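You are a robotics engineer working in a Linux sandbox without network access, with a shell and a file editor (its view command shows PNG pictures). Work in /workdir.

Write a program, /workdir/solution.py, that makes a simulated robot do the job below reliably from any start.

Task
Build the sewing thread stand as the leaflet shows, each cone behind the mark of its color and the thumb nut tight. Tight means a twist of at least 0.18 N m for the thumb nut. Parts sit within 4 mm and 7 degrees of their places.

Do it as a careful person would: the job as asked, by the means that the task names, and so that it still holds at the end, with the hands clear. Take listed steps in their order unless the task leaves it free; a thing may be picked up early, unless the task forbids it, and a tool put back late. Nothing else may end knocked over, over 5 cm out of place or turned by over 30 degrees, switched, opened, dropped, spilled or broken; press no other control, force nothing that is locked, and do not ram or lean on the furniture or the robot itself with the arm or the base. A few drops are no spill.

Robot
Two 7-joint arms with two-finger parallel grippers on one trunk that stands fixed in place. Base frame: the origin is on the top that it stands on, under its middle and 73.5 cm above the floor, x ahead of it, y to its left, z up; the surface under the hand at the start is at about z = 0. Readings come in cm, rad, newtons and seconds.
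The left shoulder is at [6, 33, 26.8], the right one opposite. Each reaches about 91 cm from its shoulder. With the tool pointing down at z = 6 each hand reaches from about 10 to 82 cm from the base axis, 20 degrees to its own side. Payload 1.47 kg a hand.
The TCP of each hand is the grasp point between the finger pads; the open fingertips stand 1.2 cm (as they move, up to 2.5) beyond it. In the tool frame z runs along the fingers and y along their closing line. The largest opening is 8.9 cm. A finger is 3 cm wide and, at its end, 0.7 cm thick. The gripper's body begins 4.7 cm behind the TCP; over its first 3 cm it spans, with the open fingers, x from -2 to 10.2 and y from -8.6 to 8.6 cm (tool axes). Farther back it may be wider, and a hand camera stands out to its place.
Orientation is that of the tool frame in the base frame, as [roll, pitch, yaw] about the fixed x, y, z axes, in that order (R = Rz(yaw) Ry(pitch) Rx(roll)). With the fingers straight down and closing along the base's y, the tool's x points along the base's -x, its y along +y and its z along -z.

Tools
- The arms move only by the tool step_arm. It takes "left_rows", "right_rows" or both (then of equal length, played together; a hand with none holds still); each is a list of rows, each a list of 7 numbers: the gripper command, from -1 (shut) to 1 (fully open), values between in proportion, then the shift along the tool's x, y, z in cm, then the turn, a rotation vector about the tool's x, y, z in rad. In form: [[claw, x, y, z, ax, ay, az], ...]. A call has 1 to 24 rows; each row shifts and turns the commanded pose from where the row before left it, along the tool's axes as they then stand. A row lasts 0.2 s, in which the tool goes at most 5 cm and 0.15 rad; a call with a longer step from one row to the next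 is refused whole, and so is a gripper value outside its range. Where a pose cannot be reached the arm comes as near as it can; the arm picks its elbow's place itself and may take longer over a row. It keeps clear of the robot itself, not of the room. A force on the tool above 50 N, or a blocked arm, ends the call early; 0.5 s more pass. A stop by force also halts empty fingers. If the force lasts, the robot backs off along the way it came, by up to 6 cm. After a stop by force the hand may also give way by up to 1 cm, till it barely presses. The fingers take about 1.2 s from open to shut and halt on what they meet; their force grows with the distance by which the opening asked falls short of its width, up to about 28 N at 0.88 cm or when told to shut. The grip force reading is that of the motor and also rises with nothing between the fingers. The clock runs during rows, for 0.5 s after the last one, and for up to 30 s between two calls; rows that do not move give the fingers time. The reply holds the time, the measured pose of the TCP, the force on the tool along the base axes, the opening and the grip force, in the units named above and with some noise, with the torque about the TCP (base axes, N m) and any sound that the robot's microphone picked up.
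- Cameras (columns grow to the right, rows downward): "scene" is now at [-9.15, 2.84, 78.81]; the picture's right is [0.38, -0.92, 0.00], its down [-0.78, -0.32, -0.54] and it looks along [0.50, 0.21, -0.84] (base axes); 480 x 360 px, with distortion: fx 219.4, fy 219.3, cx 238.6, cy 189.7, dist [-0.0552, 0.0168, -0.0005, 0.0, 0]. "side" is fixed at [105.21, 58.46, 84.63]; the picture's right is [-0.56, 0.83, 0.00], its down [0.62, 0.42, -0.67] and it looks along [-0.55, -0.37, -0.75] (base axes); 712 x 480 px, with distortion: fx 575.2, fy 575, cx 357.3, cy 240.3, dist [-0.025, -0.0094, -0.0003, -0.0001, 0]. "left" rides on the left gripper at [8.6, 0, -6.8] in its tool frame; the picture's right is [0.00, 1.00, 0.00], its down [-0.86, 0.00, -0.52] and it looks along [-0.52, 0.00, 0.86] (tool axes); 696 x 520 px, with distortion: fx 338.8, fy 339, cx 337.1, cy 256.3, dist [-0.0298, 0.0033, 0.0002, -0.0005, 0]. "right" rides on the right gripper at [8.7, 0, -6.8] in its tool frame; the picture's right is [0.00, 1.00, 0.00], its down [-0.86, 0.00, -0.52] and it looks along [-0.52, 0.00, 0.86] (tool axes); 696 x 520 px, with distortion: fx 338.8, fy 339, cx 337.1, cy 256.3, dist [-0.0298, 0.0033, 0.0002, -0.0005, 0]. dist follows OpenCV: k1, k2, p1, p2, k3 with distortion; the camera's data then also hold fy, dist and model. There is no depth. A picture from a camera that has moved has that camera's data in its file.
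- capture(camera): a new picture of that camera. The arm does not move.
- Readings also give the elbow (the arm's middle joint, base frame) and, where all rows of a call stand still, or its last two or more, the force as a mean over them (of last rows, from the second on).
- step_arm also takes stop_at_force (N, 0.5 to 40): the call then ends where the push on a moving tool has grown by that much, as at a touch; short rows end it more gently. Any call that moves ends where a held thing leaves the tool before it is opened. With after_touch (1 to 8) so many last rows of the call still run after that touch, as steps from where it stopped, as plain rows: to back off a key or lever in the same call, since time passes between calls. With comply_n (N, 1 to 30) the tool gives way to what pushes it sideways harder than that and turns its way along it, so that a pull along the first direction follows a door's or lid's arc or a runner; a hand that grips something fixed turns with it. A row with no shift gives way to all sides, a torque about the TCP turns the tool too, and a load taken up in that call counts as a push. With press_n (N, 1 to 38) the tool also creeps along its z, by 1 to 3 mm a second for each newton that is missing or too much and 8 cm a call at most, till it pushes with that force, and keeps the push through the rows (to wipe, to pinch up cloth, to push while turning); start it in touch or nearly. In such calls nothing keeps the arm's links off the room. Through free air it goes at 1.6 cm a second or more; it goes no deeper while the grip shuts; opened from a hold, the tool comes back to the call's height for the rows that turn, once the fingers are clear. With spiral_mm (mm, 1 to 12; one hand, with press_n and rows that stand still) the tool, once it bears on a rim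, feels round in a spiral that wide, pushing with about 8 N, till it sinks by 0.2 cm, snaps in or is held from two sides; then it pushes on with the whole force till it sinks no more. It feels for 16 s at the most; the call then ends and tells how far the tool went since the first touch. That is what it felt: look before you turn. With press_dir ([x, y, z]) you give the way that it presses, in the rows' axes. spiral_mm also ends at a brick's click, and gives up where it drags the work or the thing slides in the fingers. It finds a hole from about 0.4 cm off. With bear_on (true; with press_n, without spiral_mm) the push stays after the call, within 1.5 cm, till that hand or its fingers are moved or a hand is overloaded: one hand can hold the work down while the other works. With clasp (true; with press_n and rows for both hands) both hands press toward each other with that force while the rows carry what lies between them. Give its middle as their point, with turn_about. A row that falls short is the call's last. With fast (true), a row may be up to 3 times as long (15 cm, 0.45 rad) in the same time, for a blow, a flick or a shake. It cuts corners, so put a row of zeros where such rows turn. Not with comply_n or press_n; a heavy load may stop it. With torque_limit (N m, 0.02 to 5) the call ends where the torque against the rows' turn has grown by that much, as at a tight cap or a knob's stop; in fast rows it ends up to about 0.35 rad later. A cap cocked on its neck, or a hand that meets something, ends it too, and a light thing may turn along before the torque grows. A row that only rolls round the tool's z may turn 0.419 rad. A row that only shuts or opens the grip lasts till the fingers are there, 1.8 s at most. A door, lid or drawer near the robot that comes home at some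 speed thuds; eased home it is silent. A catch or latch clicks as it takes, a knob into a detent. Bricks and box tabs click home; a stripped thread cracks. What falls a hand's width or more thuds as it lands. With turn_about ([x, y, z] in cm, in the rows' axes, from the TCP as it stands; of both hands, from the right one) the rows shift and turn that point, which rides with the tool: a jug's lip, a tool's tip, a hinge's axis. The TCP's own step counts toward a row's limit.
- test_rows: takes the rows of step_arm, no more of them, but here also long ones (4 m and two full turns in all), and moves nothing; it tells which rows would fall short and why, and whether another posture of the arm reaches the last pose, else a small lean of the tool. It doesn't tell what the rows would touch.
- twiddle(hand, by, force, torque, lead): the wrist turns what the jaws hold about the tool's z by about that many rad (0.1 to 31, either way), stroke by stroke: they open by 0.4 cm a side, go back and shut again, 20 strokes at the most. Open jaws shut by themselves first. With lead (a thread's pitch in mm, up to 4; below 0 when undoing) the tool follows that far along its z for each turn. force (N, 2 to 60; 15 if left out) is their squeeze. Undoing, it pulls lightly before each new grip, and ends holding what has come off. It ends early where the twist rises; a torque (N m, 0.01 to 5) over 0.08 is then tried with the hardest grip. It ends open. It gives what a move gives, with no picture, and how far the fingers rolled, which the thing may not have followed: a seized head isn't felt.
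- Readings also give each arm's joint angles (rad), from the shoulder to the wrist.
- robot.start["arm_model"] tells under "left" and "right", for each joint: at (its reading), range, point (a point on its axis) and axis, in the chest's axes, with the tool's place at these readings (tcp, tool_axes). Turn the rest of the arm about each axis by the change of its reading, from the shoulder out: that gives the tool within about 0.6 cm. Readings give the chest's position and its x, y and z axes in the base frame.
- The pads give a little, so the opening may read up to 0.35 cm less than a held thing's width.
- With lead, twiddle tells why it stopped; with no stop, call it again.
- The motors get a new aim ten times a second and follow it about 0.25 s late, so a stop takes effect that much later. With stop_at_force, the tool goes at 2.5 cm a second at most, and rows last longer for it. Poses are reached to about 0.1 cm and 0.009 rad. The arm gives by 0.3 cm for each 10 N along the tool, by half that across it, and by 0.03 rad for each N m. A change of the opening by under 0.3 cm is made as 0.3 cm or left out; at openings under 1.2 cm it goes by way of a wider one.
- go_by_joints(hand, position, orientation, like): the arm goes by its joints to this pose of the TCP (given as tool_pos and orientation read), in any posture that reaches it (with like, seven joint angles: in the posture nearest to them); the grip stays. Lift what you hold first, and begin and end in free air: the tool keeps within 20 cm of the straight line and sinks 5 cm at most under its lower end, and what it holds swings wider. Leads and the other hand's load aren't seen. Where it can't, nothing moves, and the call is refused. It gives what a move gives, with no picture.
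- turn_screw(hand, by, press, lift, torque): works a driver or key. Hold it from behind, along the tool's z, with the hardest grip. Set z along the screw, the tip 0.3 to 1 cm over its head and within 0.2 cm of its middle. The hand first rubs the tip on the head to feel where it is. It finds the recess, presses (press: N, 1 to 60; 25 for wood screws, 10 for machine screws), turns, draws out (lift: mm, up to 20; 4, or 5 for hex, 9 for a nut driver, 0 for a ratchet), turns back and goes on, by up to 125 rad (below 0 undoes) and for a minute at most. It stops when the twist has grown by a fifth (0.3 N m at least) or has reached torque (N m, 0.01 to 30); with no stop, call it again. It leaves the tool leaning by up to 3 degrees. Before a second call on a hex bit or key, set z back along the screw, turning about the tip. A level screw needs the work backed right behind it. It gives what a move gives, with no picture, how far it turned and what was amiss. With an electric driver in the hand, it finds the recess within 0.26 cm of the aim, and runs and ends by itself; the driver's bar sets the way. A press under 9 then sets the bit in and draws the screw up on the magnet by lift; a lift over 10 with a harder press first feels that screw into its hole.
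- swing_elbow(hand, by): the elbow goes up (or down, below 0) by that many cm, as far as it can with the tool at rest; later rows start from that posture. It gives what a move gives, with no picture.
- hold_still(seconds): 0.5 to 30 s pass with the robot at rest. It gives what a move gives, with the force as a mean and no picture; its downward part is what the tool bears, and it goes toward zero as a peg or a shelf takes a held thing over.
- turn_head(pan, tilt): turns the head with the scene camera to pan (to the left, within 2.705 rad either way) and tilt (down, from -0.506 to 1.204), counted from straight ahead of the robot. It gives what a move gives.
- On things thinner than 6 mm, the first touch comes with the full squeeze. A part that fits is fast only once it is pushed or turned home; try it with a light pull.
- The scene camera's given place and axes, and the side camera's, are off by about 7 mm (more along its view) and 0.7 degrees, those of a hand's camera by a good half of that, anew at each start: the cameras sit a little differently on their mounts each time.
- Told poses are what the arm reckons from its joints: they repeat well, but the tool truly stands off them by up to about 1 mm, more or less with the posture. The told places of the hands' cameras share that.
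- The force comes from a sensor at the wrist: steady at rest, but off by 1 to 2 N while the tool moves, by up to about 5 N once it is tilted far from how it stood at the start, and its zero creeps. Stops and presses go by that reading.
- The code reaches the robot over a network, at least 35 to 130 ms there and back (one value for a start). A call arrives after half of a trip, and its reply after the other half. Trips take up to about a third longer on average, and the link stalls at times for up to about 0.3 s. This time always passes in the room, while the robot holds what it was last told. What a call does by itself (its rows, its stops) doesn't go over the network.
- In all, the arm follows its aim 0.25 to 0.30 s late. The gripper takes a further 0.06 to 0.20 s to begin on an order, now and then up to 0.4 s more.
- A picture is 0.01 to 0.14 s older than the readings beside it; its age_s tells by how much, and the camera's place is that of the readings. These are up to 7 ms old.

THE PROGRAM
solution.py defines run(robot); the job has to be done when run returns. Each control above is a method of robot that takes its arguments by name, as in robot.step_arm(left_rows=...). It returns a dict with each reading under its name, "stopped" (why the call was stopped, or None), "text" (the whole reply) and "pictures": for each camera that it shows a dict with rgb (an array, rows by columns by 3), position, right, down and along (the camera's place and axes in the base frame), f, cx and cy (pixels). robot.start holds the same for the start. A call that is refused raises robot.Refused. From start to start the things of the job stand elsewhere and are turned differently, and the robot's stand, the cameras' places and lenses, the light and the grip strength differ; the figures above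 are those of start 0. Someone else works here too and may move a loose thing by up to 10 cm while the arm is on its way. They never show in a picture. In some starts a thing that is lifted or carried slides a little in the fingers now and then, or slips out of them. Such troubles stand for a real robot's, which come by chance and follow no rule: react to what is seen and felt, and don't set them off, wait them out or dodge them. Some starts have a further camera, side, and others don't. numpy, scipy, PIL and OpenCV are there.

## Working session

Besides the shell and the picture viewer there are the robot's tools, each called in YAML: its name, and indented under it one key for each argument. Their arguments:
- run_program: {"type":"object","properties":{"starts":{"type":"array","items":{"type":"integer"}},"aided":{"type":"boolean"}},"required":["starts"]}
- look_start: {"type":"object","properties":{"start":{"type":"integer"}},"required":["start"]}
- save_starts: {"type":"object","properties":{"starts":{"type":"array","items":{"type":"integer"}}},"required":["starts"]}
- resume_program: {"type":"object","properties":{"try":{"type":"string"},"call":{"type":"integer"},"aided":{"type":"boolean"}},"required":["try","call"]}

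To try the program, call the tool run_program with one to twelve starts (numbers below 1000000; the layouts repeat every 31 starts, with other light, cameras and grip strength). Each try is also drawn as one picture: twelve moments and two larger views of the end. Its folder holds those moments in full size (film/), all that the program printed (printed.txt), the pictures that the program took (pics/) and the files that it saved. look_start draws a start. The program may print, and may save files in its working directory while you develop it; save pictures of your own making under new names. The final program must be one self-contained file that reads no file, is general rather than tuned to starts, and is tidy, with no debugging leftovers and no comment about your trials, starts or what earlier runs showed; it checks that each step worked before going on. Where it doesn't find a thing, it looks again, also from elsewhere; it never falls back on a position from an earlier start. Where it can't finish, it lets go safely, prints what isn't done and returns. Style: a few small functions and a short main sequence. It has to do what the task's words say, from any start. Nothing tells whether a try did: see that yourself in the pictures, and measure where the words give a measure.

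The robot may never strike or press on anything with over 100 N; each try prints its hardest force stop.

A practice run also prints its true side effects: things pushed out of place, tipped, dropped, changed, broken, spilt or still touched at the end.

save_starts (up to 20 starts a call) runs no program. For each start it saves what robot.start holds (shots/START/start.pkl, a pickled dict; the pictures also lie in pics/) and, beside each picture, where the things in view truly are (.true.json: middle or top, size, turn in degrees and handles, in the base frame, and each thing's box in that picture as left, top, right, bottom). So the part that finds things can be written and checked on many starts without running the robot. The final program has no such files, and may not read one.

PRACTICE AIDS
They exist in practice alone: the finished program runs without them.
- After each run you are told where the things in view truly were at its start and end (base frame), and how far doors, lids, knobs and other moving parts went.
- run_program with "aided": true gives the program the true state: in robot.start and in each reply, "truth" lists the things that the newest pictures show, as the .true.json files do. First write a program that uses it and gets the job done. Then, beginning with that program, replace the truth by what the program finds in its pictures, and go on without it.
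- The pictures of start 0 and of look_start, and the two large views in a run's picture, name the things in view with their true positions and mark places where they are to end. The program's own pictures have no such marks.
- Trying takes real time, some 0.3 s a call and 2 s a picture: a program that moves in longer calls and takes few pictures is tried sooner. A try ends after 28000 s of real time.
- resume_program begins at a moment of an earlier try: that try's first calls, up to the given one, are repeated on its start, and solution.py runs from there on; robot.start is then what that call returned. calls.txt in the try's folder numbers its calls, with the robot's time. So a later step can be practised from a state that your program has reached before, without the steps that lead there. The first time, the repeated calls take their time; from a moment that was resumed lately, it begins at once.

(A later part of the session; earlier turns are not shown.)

```bash
cd /workdir && ls && wc -l src/* && cat src/a_geometry.py src/b_kit.py
```

```text
build.sh
dev
lay.py
lay2.py
mont.py
pics
runs
shots
solution.py
src
src_013
start0
  203 src/a_geometry.py
  138 src/b_kit.py
  176 src/c_vision.py
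  172 src/d_search.py
  146 src/e_arm.py
  182 src/f_plan.py
  179 src/g_bench.py
  175 src/h_handle.py
  315 src/i_steps.py
  114 src/z_debug.py
 1800 total
"""Builds the sewing thread stand.

The left arm does the work. Its hand camera finds every part by matching the
part's outline to the edges in the pictures. Lengths are in cm, poses are 4x4
matrices, and a part's own frame lies at the middle of its underside.
"""
from collections import Counter
from contextlib import suppress
from copy import copy
from dataclasses import dataclass
from functools import lru_cache
from itertools import chain, permutations, product
from typing import Callable, NamedTuple

import cv2
import numpy as np
from numpy.linalg import inv, norm
from scipy.ndimage import map_coordinates
from scipy.optimize import least_squares
from scipy.spatial.transform import Rotation


class Setback(Exception):
    """A step did not work out and may be tried again."""


class NoWay(Setback):
    """The arm cannot get to a pose, and has not set out for it."""


class Lost(Setback):
    """A thing is not where it was thought to be."""

    def __init__(self, message, thing=None):
        super().__init__(message)
        self.thing = thing


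# ------------------------------------------------------------------- poses

def frame(step):
    """The pose for [x, y, z, rotation vector], or a stack of poses for a stack of steps."""
    step = np.asarray(step, float)
    pose = np.zeros(step.shape[:-1] + (4, 4))
    pose[..., :3, :3] = Rotation.from_rotvec(step[..., 3:]).as_matrix()
    pose[..., :3, 3] = step[..., :3]
    pose[..., 3, 3] = 1
    return pose


def step_of(pose):
    return np.r_[pose[:3, 3], Rotation.from_matrix(pose[:3, :3]).as_rotvec()]


def shift(x=0.0, y=0.0, z=0.0):
    return frame([x, y, z, 0, 0, 0])


def turn(x=0.0, y=0.0, z=0.0):
    """A turn by a rotation vector given in degrees."""
    return frame(np.radians([0, 0, 0, x, y, z]))


def apply(pose, points):
    return points @ np.swapaxes(pose[..., :3, :3], -1, -2) + pose[..., None, :3, 3]


def apart(a, b, lever):
    """How far two poses are apart; their turn counts at a lever of the given length."""
    return norm(step_of(inv(a) @ b) * [1, 1, 1, lever, lever, lever])


def tilt_between(a, b):
    """The angle in degrees between the z axes of two poses."""
    return np.degrees(np.arccos(np.clip(a[:3, 2] @ b[:3, 2], -1, 1)))


def upright(pose, like):
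    """A slightly leaning pose, with its z axis set along that of `like`."""
    return pose @ frame([0, 0, 0, *np.cross([0, 0, 1], like[:3, 2] @ pose[:3, :3])])


def hand_turn(heading, lean):
    """Fingers down, camera on the side `heading`, fingertips leaning to that side."""
    return turn(z=heading) @ turn(y=-lean) @ turn(x=180)


# ------------------------------------------------------------------ shapes

@dataclass
class Solid:
    """An upright box or tapered rod. `drawn` names its visible edges: top, bottom, sides."""
    low: np.ndarray
    high: np.ndarray
    radii: tuple
    drawn: str

    def distance(self, points):
        """How far the points lie outside (below 0: inside)."""
        offset = points - (self.low + self.high) / 2
        beyond = np.abs(offset) - (self.high - self.low) / 2
        if self.radii:
            radius = np.interp(points[..., 2], [self.low[2], self.high[2]], self.radii)
            beyond = np.stack([norm(offset[..., :2], axis=-1) - radius, beyond[..., 2]], -1)
        return norm(beyond.clip(0), axis=-1) + beyond.max(-1).clip(None, 0)

    def hides(self, points, eye, margin):
        """Which points this solid, grown by `margin`, hides from an eye in its housing."""
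        ray = eye - points + 1e-9
        ray *= 1 - 3.5 / norm(ray, axis=1, keepdims=True)
        ends = (np.array([[self.low - margin], [self.high + margin]]) - points) / ray
        enter, leave = ends.min(0).max(1).clip(0), ends.max(0).min(1).clip(None, 1)
        if not self.radii:
            return enter < leave
        along = np.linspace(enter, leave, 9)[..., None]
        return (enter < leave) & (self.distance(points + along * ray).min(0) < margin)

    def outline(self, height, spacing, most=16):
        """Points round the solid at a share of its height, and the directions there."""
        centre, half = (self.low + self.high) / 2, (self.high - self.low) / 2
        centre[2] = np.interp(height, [0, 1], [self.low[2], self.high[2]])
        if self.radii:
            radius = np.interp(height, [0, 1], self.radii)
            angles = 2 * np.pi * spread(np.clip(6.3 * radius / spacing, 12, 2 * most))
            x, y = np.cos(angles), np.sin(angles)
            return centre + radius * np.c_[x, y, 0 * x], np.c_[-y, x, 0 * x]
        points, ways = [], []
        for way, side in product(np.eye(3)[:2], (-1, 1)):
            shares = 2 * spread(np.clip(2 * half @ way / spacing, 2, most)) - 1
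            points += [centre + half * (t * way + side * way[[1, 0, 2]]) for t in shares]
            ways += [way] * len(shares)
        return np.array(points), np.array(ways)

    def edges(self, spacing):
        """Rows of point, direction, radius, taper and side; side is 0 but on a rod's flanks."""
        rows = []
        for height, letter in enumerate("bt"):
            if letter in self.drawn:
                rows += [[*p, *way, 0, 0, 0] for p, way in zip(*self.outline(height, spacing))]
        length = self.high[2] - self.low[2]
        for share in spread(np.clip(length / spacing, 2, 12)) if "s" in self.drawn else []:
            z = self.low[2] + share * length
            if self.radii:
                x, y = (self.low + self.high)[:2] / 2
                radius, taper = np.interp(share, [0, 1], self.radii), np.diff(self.radii)[0] / length
                rows += [[x, y, z, 0, 0, 1, radius, taper, side] for side in (-1, 1)]
            else:
                corners = product(*zip(self.low[:2], self.high[:2]))
                rows += [[x, y, z, 0, 0, 1, 0, 0, 0] for x, y in corners]
        return rows


def spread(count):
    return (np.arange(int(count)) + 0.5) / int(count)


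def box(length, width, z0, z1, drawn="", x=0.0, y=0.0):
    return Solid(np.array([x - length / 2, y - width / 2, z0]),
                 np.array([x + length / 2, y + width / 2, z1]), (), drawn)


def rod(r0, r1, z0, z1, drawn="", x=0.0, y=0.0):
    r = max(r0, r1)
    return Solid(np.array([x - r, y - r, z0]), np.array([x + r, y + r, z1]), (r0, r1), drawn)


def hole(radius, z, x=0.0, y=0.0):
    return rod(radius, radius, z, z, "t", x, y)


class Shape:
    """Solids that make up one thing; those with no height are lines on its faces."""

    def __init__(self, *solids, spacing=0.35):
        self.solids = [s for s in solids if s.high[2] > s.low[2]]
        self.rows = np.array([row for s in solids for row in s.edges(spacing)])
        self.bounds = Solid(np.min([s.low for s in solids], 0), np.max([s.high for s in solids], 0), (), "")
        self.height = self.bounds.high[2]
        self.skin = np.vstack([s.outline(height, 0.9)[0] for s in self.solids for height in
                               np.linspace(0, 1, 2 + int(s.high[2] - s.low[2]))])

    def distance(self, points):
        return np.min([s.distance(points) for s in self.solids], 0)

    def hides(self, points, eye, margin):
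        hidden = self.bounds.hides(points, eye, margin + 0.2)
        if hidden.any():
            hidden[hidden] = np.any([s.hides(points[hidden], eye, margin) for s in self.solids], 0)
        return hidden

    def edges(self, eye, which=slice(None)):
        """Edge points and directions as seen from `eye` (one place or a stack of them)."""
        rows = self.rows[which]
        radius, taper, side = rows[:, 6:].T
        sight = eye[..., None, :] - rows[:, :3]
        level = np.hypot(sight[..., 0], sight[..., 1]) + 1e-9
        cos = ((radius + taper * sight[..., 2]) / level).clip(-1, 1)
        sin = side * np.sqrt(1 - cos ** 2)
        x, y = sight[..., 0] / level, sight[..., 1] / level
        outward = np.stack([x * cos - y * sin, y * cos + x * sin, 0 * x], -1)
        return rows[:, :3] + radius[:, None] * outward, rows[:, 3:6] + taper[:, None] * outward


# ----------------------------------------------------------------- the kit

BOARD_TOP = 0.9
BOSSES = (-8.5, 0.0, 8.5)
SOCKET_Y, MARK_Y = -6.0, 2.65
PLATE_TOP, BOSS_TOP, SOCKET_TOP = 1.4, 2.8, 3.6
SADDLE_FLOOR = 13.5

FOOT = Shape(
    box(25.0, 11.2, 0, 1.2, "t", y=-2.13), box(24.4, 10.6, 1.2, PLATE_TOP, y=-2.13),
    box(2.66, 2.15, PLATE_TOP, 3.57, "t", y=SOCKET_Y), box(1.67, 1.19, 3.57, 3.57, "t", y=SOCKET_Y),
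    *[rod(1.22, 1.22, PLATE_TOP, 2.67, "t", x) for x in BOSSES],
    *[hole(0.45, 2.67, x) for x in BOSSES],
    *[box(2.43, 0.83, PLATE_TOP, PLATE_TOP, "t", x, MARK_Y) for x in BOSSES])
MAST = Shape(
    box(1.58, 1.08, 0, 12.95, "bs"),
    box(2.35, 2.86, 12.95, SADDLE_FLOOR, "b"),
    box(2.35, 2.36, SADDLE_FLOOR, SADDLE_FLOOR, "t"),
    *[box(2.35, 0.25, SADDLE_FLOOR, 13.9, "t", y=y) for y in (-1.305, 1.305)],
    rod(0.39, 0.39, SADDLE_FLOOR, 15.4, "ts"))
SPINDLE = Shape(rod(0.4, 0.4, 0, 7.92, "bts"))
HOLDER = Shape(
    rod(2.21, 2.21, 0, 0.4, "bt"), rod(1.255, 1.255, 0.4, 1.8, "s"),
    rod(1.255, 0.96, 1.8, 3.2, "ts"), hole(0.49, 3.2), hole(0.49, 0))
CONE = Shape(
    rod(2.18, 2.18, 0, 0.5, "b"), rod(2.2, 1.71, 0.5, 6.49, "ts"), rod(1.7, 1.16, 6.49, 6.84),
    rod(1.155, 1.155, 6.84, 7.24, "bt"), hole(0.89, 7.24))
GUIDE = Shape(
    box(21.0, 2.2, 0, 0.8, "t"), hole(0.45, 0.8),
    *[hole(0.27, 0.8, x) for x in (-9.0, -3.5, 3.5, 9.0)])
NUT = Shape(
    rod(1.03, 1.03, 0, 0.45, "b"), rod(1.39, 1.39, 0.45, 1.5, "bs"), rod(1.39, 1.354, 1.5, 1.6, "t"),
    hole(0.48, 1.6), hole(0.48, 0), spacing=0.25)
BOARD = Shape(
    box(76.0, 23.5, -3.0, BOARD_TOP, "t"),
    box(2.7, 2.2, BOARD_TOP, 3.1, "t", 17.0, -7.5),
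    *[rod(1.14, 1.14, BOARD_TOP, 1.85, "t", x, 3.0) for x in (-16.0, -20.5, -25.0)],
    *[box(1.0, 3.6, BOARD_TOP, 2.1, "", x, 7.5) for x in (18.5, 30.5)])
LEAFLET = Shape(box(42.0, 30.0, -8.0, 0, y=15.0), box(42.0, 9.5, 0, 0, "t", y=4.75),
                box(15.1, 6.8, 0, 0, "t", 10.05, 4.6))
LEAFLET_SLOPE = 60.4
TABLE = Shape(box(200.0, 200.0, -5.0, 0, "t"))
PILLAR = Shape(rod(6.4, 6.4, 0, 2.0, "t"), rod(5.2, 5.2, 2.0, 16.0), rod(6.5, 6.5, 16.0, 33.0))


class Grip(NamedTuple):
    """A way to hold a part."""
    width: float          # between the fingers
    tips: float           # height of the fingertips over the part's underside
    leans: tuple          # of the hand against the part's axis, the best first
    tilts: list           # of the part, at which it can be set down from this grip
    bite: float = None    # for a part on its side: how far the fingertips reach past its axis
    along: float = 0      # how far from that axis it is gripped
    base: np.ndarray = np.eye(4)    # the frame in which all this is meant


class Kind(NamedTuple):
    """How a kind of part is handled."""
    turns: list           # after which it looks the same
    depth: float          # how far it sinks into or over what takes it
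    play: float           # it is home when it stops less than this over its place
    grips: list           # for a standing part first, then for a fallen one


def flipped(shape):
    return shift(z=shape.height) @ turn(x=180)


def by_its_faces(low, high, tips, *offsets):
    """Grips for a part on its side, on the faces at two heights of it."""
    base = shift(z=(low + high) / 2) @ turn(x=90)
    return [Grip(high - low, tips, (0,), LEVEL, along=along, base=base) for along in offsets]


def tilted(*angles):
    return [turn(y=angle) for angle in angles]


ROUND, TWO_WAYS = [turn(z=angle) for angle in range(0, 360, 15)], [np.eye(4), turn(z=180)]
LEVEL, FLAT = tilted(0), tilted(90, -90)
SIDEWAYS = (80, 70, 90, 60, 105, -85, -105, 120, -65)
KINDS = {
    "mast": Kind(TWO_WAYS, 2.2, 0.4, [
        Grip(2.9, 11.9, (0, 15, 30, -15), LEVEL),
        *[grip for tips in (8.0, 9.6, 5.5, 2.0) for grip in (
            Grip(1.1, tips, SIDEWAYS, FLAT, 0.7), Grip(1.6, tips, SIDEWAYS, FLAT, 0.5, base=turn(z=90)))]]),
    "spindle": Kind(ROUND + [flipped(SPINDLE) @ heading for heading in ROUND], 1.4, 0.4, [
        Grip(0.8, 5.0, (15, 25, 5, 35, 45, -15), LEVEL),
        *[Grip(0.8, tips, SIDEWAYS, FLAT, 0.1) for tips in (4.0, 5.6, 2.6)],
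        *by_its_faces(0, SPINDLE.height, -0.12, 0, 1.3, -1.3)]),
    "holder": Kind(ROUND, 6.6, 0.4, [
        Grip(2.45, 0.7, (25, 35, 15, 45, 55, 0, -15), LEVEL), Grip(2.45, 1.1, (25, 45, 0, -20), LEVEL),
        Grip(2.45, 0.7, (90, 100, -90), tilted(35, -35, 114, -114), 0.4),
        Grip(4.4, -0.4, (60, 80, 100, -60, -90, 120, -120), tilted(35, -35, 114, -114), 1.0),
        Grip(4.4, 2.2, (20, 0, 40, -20), tilted(50, -50), base=flipped(HOLDER)),
        *by_its_faces(0, 0.4, 1.45, 0), *by_its_faces(0, HOLDER.height, -0.2, 0)]),
    "cone": Kind(ROUND, 6.1, 0.4, [
        Grip(3.8, 3.2, (20, 30, 10, 0, 40, -15, 50), LEVEL), Grip(3.7, 4.2, (20, 0, 40), LEVEL),
        *[Grip(width, tips, SIDEWAYS, LEVEL + FLAT, bite) for width, tips, bite in (
            (3.9, 2.8, 1.4), (3.7, 4.2, 0.7), (4.1, 0.8, 0.7))],
        *by_its_faces(0, CONE.height, -0.7, 0), Grip(4.2, 4.5, (60, -50), FLAT, base=flipped(CONE))]),
    "guide": Kind(TWO_WAYS + [flipped(GUIDE) @ heading for heading in TWO_WAYS], 2.0, 0.26, [
        Grip(2.2, -0.3, (10, 0, 20, -10), LEVEL, along=3.2),
        *[Grip(2.2, 0.25, (0, 8, -8), LEVEL, along=along) for along in (3.2, 5.5, -3.2, 8.5, -7.0)],
        *[grip._replace(tilts=[turn(x=40)]) for grip in by_its_faces(0, GUIDE.height, 0.1, 3.2, 7.0)]]),
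    "nut": Kind(ROUND, 0.5, 0.26, [
        Grip(2.75, 0.4, (0, 10, -10, 20, -20, 30, 45), LEVEL),
        Grip(2.75, 0.1, (60, 75, -55, -75, 90), tilted(25, -25) + FLAT, 1.0),
        Grip(2.75, 0.3, (45, -45, 25), FLAT, base=flipped(NUT)), *by_its_faces(0, NUT.height, -0.3, 0)])}


@lru_cache
def hand_shape(gap):
    """The gripper with its camera, in the tool frame."""
    half, tip = gap / 2, fingertip(gap)
    fingers = [solid for side in (-1, 1) for solid in (
        box(3.0, 0.75, tip - 1.9, tip, y=side * (half + 0.375)),
        box(3.0, 1.4, tip - 4.4, tip - 1.9, y=side * (half + 0.7)),
        box(2.6, 2.8, -4.7, tip - 4.4, y=side * (half + 1.4)))]
    knuckles = box(1.8, min(17.2, 10.6 + gap), -9.0, -2.8 - 0.25 * gap)
    return Shape(*fingers, knuckles, box(5.8, 10.0, -8.0, -4.7), box(7.5, 10.0, -15.0, -8.0),
                 box(2.6, 3.4, -11.6, -8.0, x=-4.5), box(5.0, 1.2, -12.5, -8.0, x=6.0),
                 box(3.4, 2.8, -9.8, -6.2, x=9.5))


def fingertip(gap):
    """How far the fingertips stand beyond the TCP."""
    return np.sqrt(5.47 ** 2 - (gap / 2 - 0.95) ** 2) - 3.0


@dataclass(eq=False)
class Thing:
    name: str
    shape: Shape
    pose: np.ndarray
    colour: str = ""
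```

```bash
cd /workdir && cat src/c_vision.py src/d_search.py
```

```text
# ------------------------------------------------------------------ vision

DIRECTIONS = 8
RANDOM = np.random.default_rng(0)


class View:
    """A picture from a hand camera, with its edges and the hand as it stood."""

    def __init__(self, picture, tool, mount, gap):
        self.lens = np.array([[picture["f"], 0, picture["cx"]],
                              [0, picture["fy"], picture["cy"]], [0, 0, 1]])
        rgb = cv2.undistort(picture["rgb"].astype(np.float32), self.lens, np.array(picture["dist"]))
        self.rgb = cv2.GaussianBlur(rgb, (0, 0), 0.7)
        self.tool, self.mount = tool, mount
        self.hand = Thing("hand", hand_shape(round(gap, 1)), tool)
        self.find_edges()

    def find_edges(self):
        dx, dy = (cv2.Sobel(self.rgb, cv2.CV_32F, *order) / 8 for order in ((1, 0), (0, 1)))
        self.contrast = np.hypot(dx, dy).max(-1)
        self.faint = max(1.5, 2.5 * np.median(self.contrast))
        self.across = np.arctan2(2 * (dx * dy).sum(-1), (dx * dx - dy * dy).sum(-1))
        self.use_edges(cv2.Canny((16 * dx).astype(np.int16), (16 * dy).astype(np.int16),
                                 16 * self.faint, 32 * self.faint, L2gradient=True) > 0)

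    def use_edges(self, edge):
        """For each direction, the distance from an edge that runs that way, in tenths of a pixel."""
        blanks = (~edge | (np.cos(self.across - 2 * np.pi * k / DIRECTIONS) < 0.75) for k in range(DIRECTIONS))
        self.edge, self.edge_distance = edge, np.array([
            cv2.convertScaleAbs(cv2.distanceTransform(blank.astype(np.uint8), cv2.DIST_L2, 3), alpha=10)
            for blank in blanks])
        self.edge_distance[:, [0, -1]] = self.edge_distance[:, :, [0, -1]] = 255

    def covered_by(self, things):
        """Which pixels the things cover."""
        mask = np.zeros(self.edge.shape, np.uint8)
        for thing in things:
            for solid in thing.shape.solids:
                rims = np.vstack([solid.outline(height, 0.3)[0] for height in (0, 1)])
                if apply(inv(self.camera) @ thing.pose, rims)[:, 2].min() > 2:
                    cv2.fillConvexPoly(mask, cv2.convexHull(self.project(thing.pose, rims).astype(np.int32)), 1)
        return cv2.dilate(mask, np.ones((7, 7))) > 0

    def unexplained(self, parts, bare_views):
        """This view without the edges of known parts and those that the bare bench has, too."""
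        edge = self.edge & ~self.covered_by([self.hand, *parts])
        for bare in sorted(bare_views, key=lambda view: norm(view.camera - self.camera))[:1]:
            old, new = ((view.lens @ (inv(view.camera) @ shift(z=BOARD_TOP))[:3, [0, 1, 3]]) for view in (bare, self))
            before = cv2.warpPerspective(bare.contrast, new @ inv(old), edge.shape[::-1])
            edge &= self.contrast > 1.5 * cv2.dilate(before, np.ones((5, 5)))
        view = copy(self)
        view.use_edges(edge)
        return view

    @property
    def camera(self):
        return self.tool @ self.mount

    def eye(self, pose):
        """Where the camera is in the frame of `pose`."""
        return ((self.camera[:3, 3] - pose[..., :3, 3])[..., None, :] @ pose[..., :3, :3])[..., 0, :]

    def project(self, pose, points):
        seen = apply(inv(self.camera) @ pose, points) @ self.lens.T
        return seen[..., :2] / seen[..., 2:].clip(0.1)

    def trace(self, shape, pose, which):
        """Pixels of a shape's edge points, and the unit normals there."""
        points, ways = shape.edges(self.eye(pose), which)
        pixels = self.project(pose, points)
        along = self.project(pose, points + 0.01 * ways) - pixels + 1e-12
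        return pixels, along[..., ::-1] * [1, -1] / norm(along, axis=-1, keepdims=True)

    def shows(self, pose, points, others):
        """Which points lie in the picture and behind neither the hand nor other things."""
        pixels = self.project(pose, points)
        free = ((pixels > 6) & (pixels < np.array(self.rgb.shape[1::-1]) - 6)).all(-1)
        for other in [self.hand, *others]:
            free &= ~other.shape.hides(apply(inv(other.pose) @ pose, points), self.eye(other.pose), 0.06)
        return free

    def visible_edges(self, shape, pose, others=()):
        points, _ = shape.edges(self.eye(pose))
        free = self.shows(pose, points, others) & ~shape.hides(points, self.eye(pose), -0.03)
        return np.flatnonzero(free & (apply(pose, points)[:, 2] > -0.3))

    def closeness(self, shape, poses, which, tolerance):
        """For each pose and edge point: 1 on a matching edge, 0 beyond `tolerance` pixels."""
        pixels, normals = self.trace(shape, poses, which)
        way = np.rint(np.arctan2(normals[..., 1], normals[..., 0]) * DIRECTIONS / np.pi)
        column, row = np.moveaxis(np.rint(pixels).clip(0, np.array(self.rgb.shape[1::-1]) - 1), -1, 0)
        distance = self.edge_distance[way.astype(int) % DIRECTIONS, row.astype(int), column.astype(int)]
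        return (1 - distance / (10 * tolerance)).clip(0)

    def sample(self, pixels):
        where = np.moveaxis(pixels, -1, 0)[::-1]
        return np.stack([map_coordinates(self.rgb[..., k], where, order=1, mode="nearest")
                         for k in range(3)], -1)

    def snap(self, shape, pose, which, reach):
        """The edge that each edge point meets within `reach` pixels: place, normal, found or not."""
        pixels, normals = self.trace(shape, pose, which)
        steps = np.arange(-reach - 1.5, reach + 1.6, 0.25)
        line = self.sample(pixels[:, None] + steps[:, None] * normals[:, None])
        slope, steps = norm(line[:, 4:] - line[:, :-4], axis=-1) / np.sqrt(3), steps[2:-2]
        peak = (slope[:, 4:-4] >= slope[:, 2:-6]) & (slope[:, 4:-4] >= slope[:, 6:-2])
        merit = peak * np.sqrt(slope[:, 4:-4]) * np.exp(-0.7 * (steps[4:-4] / reach) ** 2)
        best = merit.argmax(1) + 4
        top = slope[np.arange(len(best)), best]
        weight = (slope - 0.7 * top[:, None]).clip(1e-9) * (np.abs(steps - steps[best, None]) < 1.1)
        offset = weight @ steps / weight.sum(1)
        return pixels + offset[:, None] * normals, normals, peak.any(1) & (top > self.faint)


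def misses(view, shape, poses, which, targets, normals):
    """By how many pixels the edge points miss the edges that they were snapped to."""
    points, _ = shape.edges(view.eye(poses), which)
    return ((view.project(poses, points) - targets) * normals).sum(-1)


def snap_all(shape, pose, views, others, reach):
    """For each view: its edge points that meet an edge, with those edges."""
    matches = []
    for view in views:
        which = view.visible_edges(shape, pose, others)
        targets, normals, found = view.snap(shape, pose, which, reach)
        matches.append((which[found], targets[found], normals[found]))
    return matches


def support(shape, pose, views, others=()):
    """The share of a shape's visible outline that the pictures show."""
    hits = [view.closeness(shape, pose, view.visible_edges(shape, pose, others), 1.5) > 0
            for view in views]
    return sum(map(np.sum, hits)) / max(sum(map(len, hits)), 0.2 * len(views) * len(shape.rows))


def is_in_sight(shape, pose, views, others):
    """Whether enough of a shape is in view to tell if it is there."""
    return np.mean([len(view.visible_edges(shape, pose, others)) for view in views]) > 0.2 * len(shape.rows)


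def locate(shape, views, guess, slack, others=(), pivot=None):
    """The pose near `guess` that fits the pictures best.

    `slack` is how far it is likely off, as a step in the frame `pivot`, or in its own.
    """
    pivot = guess if pivot is None else pivot
    slack = np.array(slack, float)

    def pose_at(steps):
        return pivot @ frame(steps * slack) @ inv(pivot) @ guess

    step = np.zeros(6)
    for scale, tolerance in ((1.0, 7), (0.5, 4.5), (0.25, 3), (0.12, 2.5)):
        steps = step + np.r_[np.zeros((1, 6)), scale * RANDOM.normal(size=(400, 6))]
        poses = pose_at(steps)
        near = np.hstack([view.closeness(shape, poses, thin(view.visible_edges(shape, poses[0], others)),
                                         tolerance) for view in views])
        step = steps[np.argmax(near.sum(1) / (near.shape[1] + 1) - 0.004 * (steps ** 2).sum(1))]
    for reach in (3.0, 2.0, 1.5, 1.5):
        matches = snap_all(shape, pose_at(step), views, others, reach)
        for _ in range(3):
            poses = pose_at(step + 0.01 * np.r_[np.zeros((1, 6)), np.eye(6)])
            off = np.hstack([misses(view, shape, poses, *match) for view, match in zip(views, matches)])
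            slopes = (off[1:] - off[0]) / 0.01
            weighted = slopes * 0.5 / (1 + (3 * off[0] / reach) ** 2)
            step = step - np.linalg.solve(weighted @ slopes.T + np.eye(6), weighted @ off[0] + step)
    return pose_at(step)


def thin(which, most=70):
    return which[(spread(most) * len(which)).astype(int)] if len(which) > most else which


# ---------------------------------------------------------- finding things

def standing(heights=(0, BOARD_TOP), yaws=(0,)):
    return [shift(z=z) @ turn(z=yaw) for z in heights for yaw in yaws]


def resting(shape, tilt):
    """A tilted shape that rests on the level of its frame, its middle over the origin."""
    pose = tilt @ shift(z=-shape.height / 2)
    return shift(z=-apply(pose, shape.skin)[:, 2].min()) @ pose


def tumbled(shape, yaw_step, tilts, rolls=(np.eye(4),)):
    """How a shape may come to lie on the table, the board or the foot."""
    lies = [resting(shape, turn(y=tilt) @ roll) for tilt in tilts for roll in rolls]
    levels = standing((0, BOARD_TOP, BOARD_TOP + PLATE_TOP), range(0, 360, yaw_step))
    return [level @ lie for level in levels for lie in lies]


class Search(NamedTuple):
    """How a kind of thing is looked for."""
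    shape: Shape
    rests: list          # how it may stand
    pitch: float         # of the grid of places
    slack: tuple         # how far a place on that grid may be off
    least: float         # support that a match needs
    fallen: list = ()    # how it may lie
    sway: tuple = ()     # by how much it may be turned from that
    left_end: int = 44   # of the grid


ASKEW = [shift(z=0.7) @ turn(z=yaw) @ turn(x=19) for yaw in range(0, 360, 45)]
SEARCHES = {
    "leaflet": Search(LEAFLET, [shift(z=0.5) @ turn(z=yaw) @ turn(x=LEAFLET_SLOPE) for yaw in range(132, 229, 4)],
                      1.5, (1, 1, 0.5, 0.02, 0.04, 0.04), 0.55, left_end=16),
    "board": Search(BOARD, standing([0], range(0, 360, 3)), 2.0, (1.2, 1.2, 0.1, 0.002, 0.002, 0.03), 0.35),
    "foot": Search(FOOT, standing([BOARD_TOP], range(0, 360, 6)), 1.2, (0.7, 0.7, 0.5, 0.02, 0.02, 0.06), 0.55),
    "cone": Search(CONE, standing() + ASKEW, 0.7, (0.4, 0.4, 0.3, 0.1, 0.1, 0), 0.62,
                   tumbled(CONE, 12, (0, 20, 45, 65, 80, 95, 110, 130, 180)), (0.12, 0.12, 0)),
    "guide": Search(GUIDE, standing([2.1], range(0, 180, 5)), 0.9, (0.6, 0.4, 0.4, 0.03, 0.02, 0.05), 0.55,
                    tumbled(GUIDE, 6, (0, 6, 13, 22, 32, 43), [turn(x=x) for x in (0, 40, -40, 90)]),
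                    (0.3, 0.06, 0.05)),
    "mast": Search(MAST, standing([BOARD_TOP], range(0, 180, 15)), 0.6, (0.3, 0.3, 0.2, 0.02, 0.02, 0.1), 0.45,
                   tumbled(MAST, 6, (60, 70, 79, 87, 95, 103, 112), [turn(z=z) for z in (0, 90)]),
                   (0.06, 0.06, 0.25)),
    "holder": Search(HOLDER, standing() + ASKEW, 0.6, (0.4, 0.4, 0.4, 0.15, 0.15, 0), 0.58,
                     tumbled(HOLDER, 18, (0, 20, 42, 66, 90, 114, 140, 180)), (0.18, 0.18, 0)),
    "nut": Search(NUT, standing(), 0.5, (0.3, 0.3, 0.3, 0.06, 0.06, 0), 0.62,
                  tumbled(NUT, 24, (0, 30, 60, 90, 120, 150, 180)), (0.22, 0.22, 0)),
    "spindle": Search(SPINDLE, standing([BOARD_TOP]), 0.35, (0.2, 0.2, 0.1, 0.02, 0.02, 0), 0.42,
                      tumbled(SPINDLE, 8, (45, 60, 71, 81, 90)), (0.07, 0.07, 0))}


def middle(thing):
    return (thing.pose @ shift(z=thing.shape.height / 2))[:3, 3]


def is_taken(points, things):
    """Which points lie within one of the things; the board's cups and blocks hold parts."""
    inside = [other.shape.distance(apply(inv(other.pose), np.atleast_2d(points))) < 0.1
              for other in things if other.name != "board"]
    return np.any(inside + [np.zeros(len(np.atleast_2d(points)), bool)], 0)


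def grid(search):
    return np.array([(x, y, 0) for x in np.arange(-2, 98, search.pitch)
                     for y in np.arange(-14, search.left_end, search.pitch)])


def sweep(search, views, spots, rests, spacing=2.0):
    """Of all ways to rest on all spots the likeliest poses, `spacing` apart, the best first."""
    poses = (np.float32(frame(np.c_[spots, 0 * spots]))[:, None] @ np.float32(rests)).reshape(-1, 4, 4)
    shape, eye, fallen = search.shape, np.array([3.0, 3.0, 30.0]), rests is search.fallen
    usual = np.flatnonzero(fallen | ~shape.hides(shape.edges(eye)[0], eye, -0.03))
    for count, keep in ((17, 20000), (60, 4000)):
        scores = np.hstack([
            [view.closeness(shape, chunk, thin(usual, count), 1.5 + 6 * search.pitch).mean(1) for view in views]
            for chunk in np.array_split(poses, len(poses) // 2000 + 1)])
        poses = poses[np.argsort(-np.sort(scores, 0)[-3 - 2 * fallen:].sum(0))[:keep]]
    best = []
    while len(poses) and len(best) < 30:
        best.append(poses[0].astype(float))
        poses = poses[norm((poses - poses[0])[:, :3], axis=1) @ [0, 0, 2 * fallen, 1] > spacing]
    return best


def standing_poses(search, views, known):
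    """Where a thing seems to stand as it usually does, the likeliest place first."""
    spots = grid(search)
    poses = sweep(search, views, spots[~is_taken(spots + [0, 0, 1.5], known)], search.rests)
    return [pose for pose in poses if not is_taken(middle(Thing("", search.shape, pose)), known)]


def busy_spots(search, views):
    """The spots round which most edges gather."""
    spots, heat = grid(search), 0
    for view in views:
        density = cv2.GaussianBlur(view.edge.astype(np.float32), (0, 0), 9)
        heat += np.sqrt(map_coordinates(density, view.project(shift(z=2.0), spots).T[::-1], order=0))
    return spots[np.argsort(-heat)[:500000 // len(search.fallen)]]


def fit_to(views, name, guess, known, fallen=False):
    """The thing near a guess that the views show best, and their support; 0 if it cannot be there."""
    search = SEARCHES[name]
    slack = (*[0.6 * search.pitch] * 3, *search.sway) if fallen else search.slack
    pivot = guess @ shift(z=fallen * search.shape.height / 2)
    thing = Thing(name, search.shape, locate(search.shape, views, guess, slack, known, pivot))
    skin = apply(thing.pose, thing.shape.skin)
    sunk = -min([0] + [other.shape.solids[0].distance(apply(inv(other.pose), skin)).min()
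                       for other in known if name in KINDS and other.name not in KINDS])
    doubled = any(norm(middle(other) - middle(thing)) < 1.8 for other in known if other.name == name)
    quality = 0 if sunk > 0.45 or doubled else support(thing.shape, thing.pose, views, known)
    thing.pose = shift(z=sunk) @ thing.pose
    return thing, quality


def pick(fits, count, least):
    """Of fits (thing, quality), up to `count` good ones at different places, the best first."""
    found = []
    for thing, quality in sorted(fits, key=lambda fit: -fit[1]):
        if len(found) < count and quality > least and all(norm(middle(other) - middle(thing)) > 1.8 for other in found):
            found.append(thing)
    return found


def find(name, count, views, known):
    """Up to `count` things of one name that stand as usual, apart from those already known."""
    guesses = standing_poses(SEARCHES[name], views, known)[:2 * count + 3]
    return pick([fit_to(views, name, pose, known) for pose in guesses], count, SEARCHES[name].least)


def fit_fallen(name, views, news, guesses, known):
    """Fits of a part that may lie in any way; matches in `news`, the unexplained edges, count twice."""
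    fits = [fit_to(views, name, pose, known, fallen=True) for pose in guesses]
    return [(thing, (quality + 2 * support(thing.shape, thing.pose, news, known)) / 3)
            for thing, quality in fits if quality > 0 and not is_taken(middle(thing), known)]


def calibrate(views, poses):
    """The camera's true mount and the foot's pose, from the foot's pose as each view shows it."""
    def unpack(x):
        return views[0].mount @ frame(x[:6]), poses[0] @ frame(x[6:])

    def errors(x):
        mount, foot = unpack(x)
        as_seen = views[0].mount @ inv(mount)
        return np.hstack([0.5 * x[:3], 30 * x[3:6]] + [
            misses(view, FOOT, view.tool @ as_seen @ inv(view.tool) @ foot, *match)
            for view, match in zip(views, matches)])

    matches = [snap_all(FOOT, pose, [view], (), 1.5)[0] for view, pose in zip(views, poses)]
    rough = least_squares(errors, np.zeros(12)).x
    return unpack(least_squares(errors, rough, loss="cauchy", f_scale=0.4).x)


HUES = {"red": 3.0, "yellow": 48.0, "blue": 222.0}


def name_colours(samples):
    """A different colour name for each set of RGB samples."""
    def mismatch(rgb, colour):
        hue = cv2.cvtColor(np.median(rgb, 0).astype(np.float32)[None, None], cv2.COLOR_RGB2HSV)[0, 0, 0]
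        return abs((hue - HUES[colour] + 180) % 360 - 180)

    return min(permutations(HUES, len(samples)), key=lambda names: sum(map(mismatch, samples, names)))


def colours_at(views, pose, points, others=()):
    return np.vstack([view.sample(view.project(pose, points)[view.shows(pose, points, others)]) for view in views])
```

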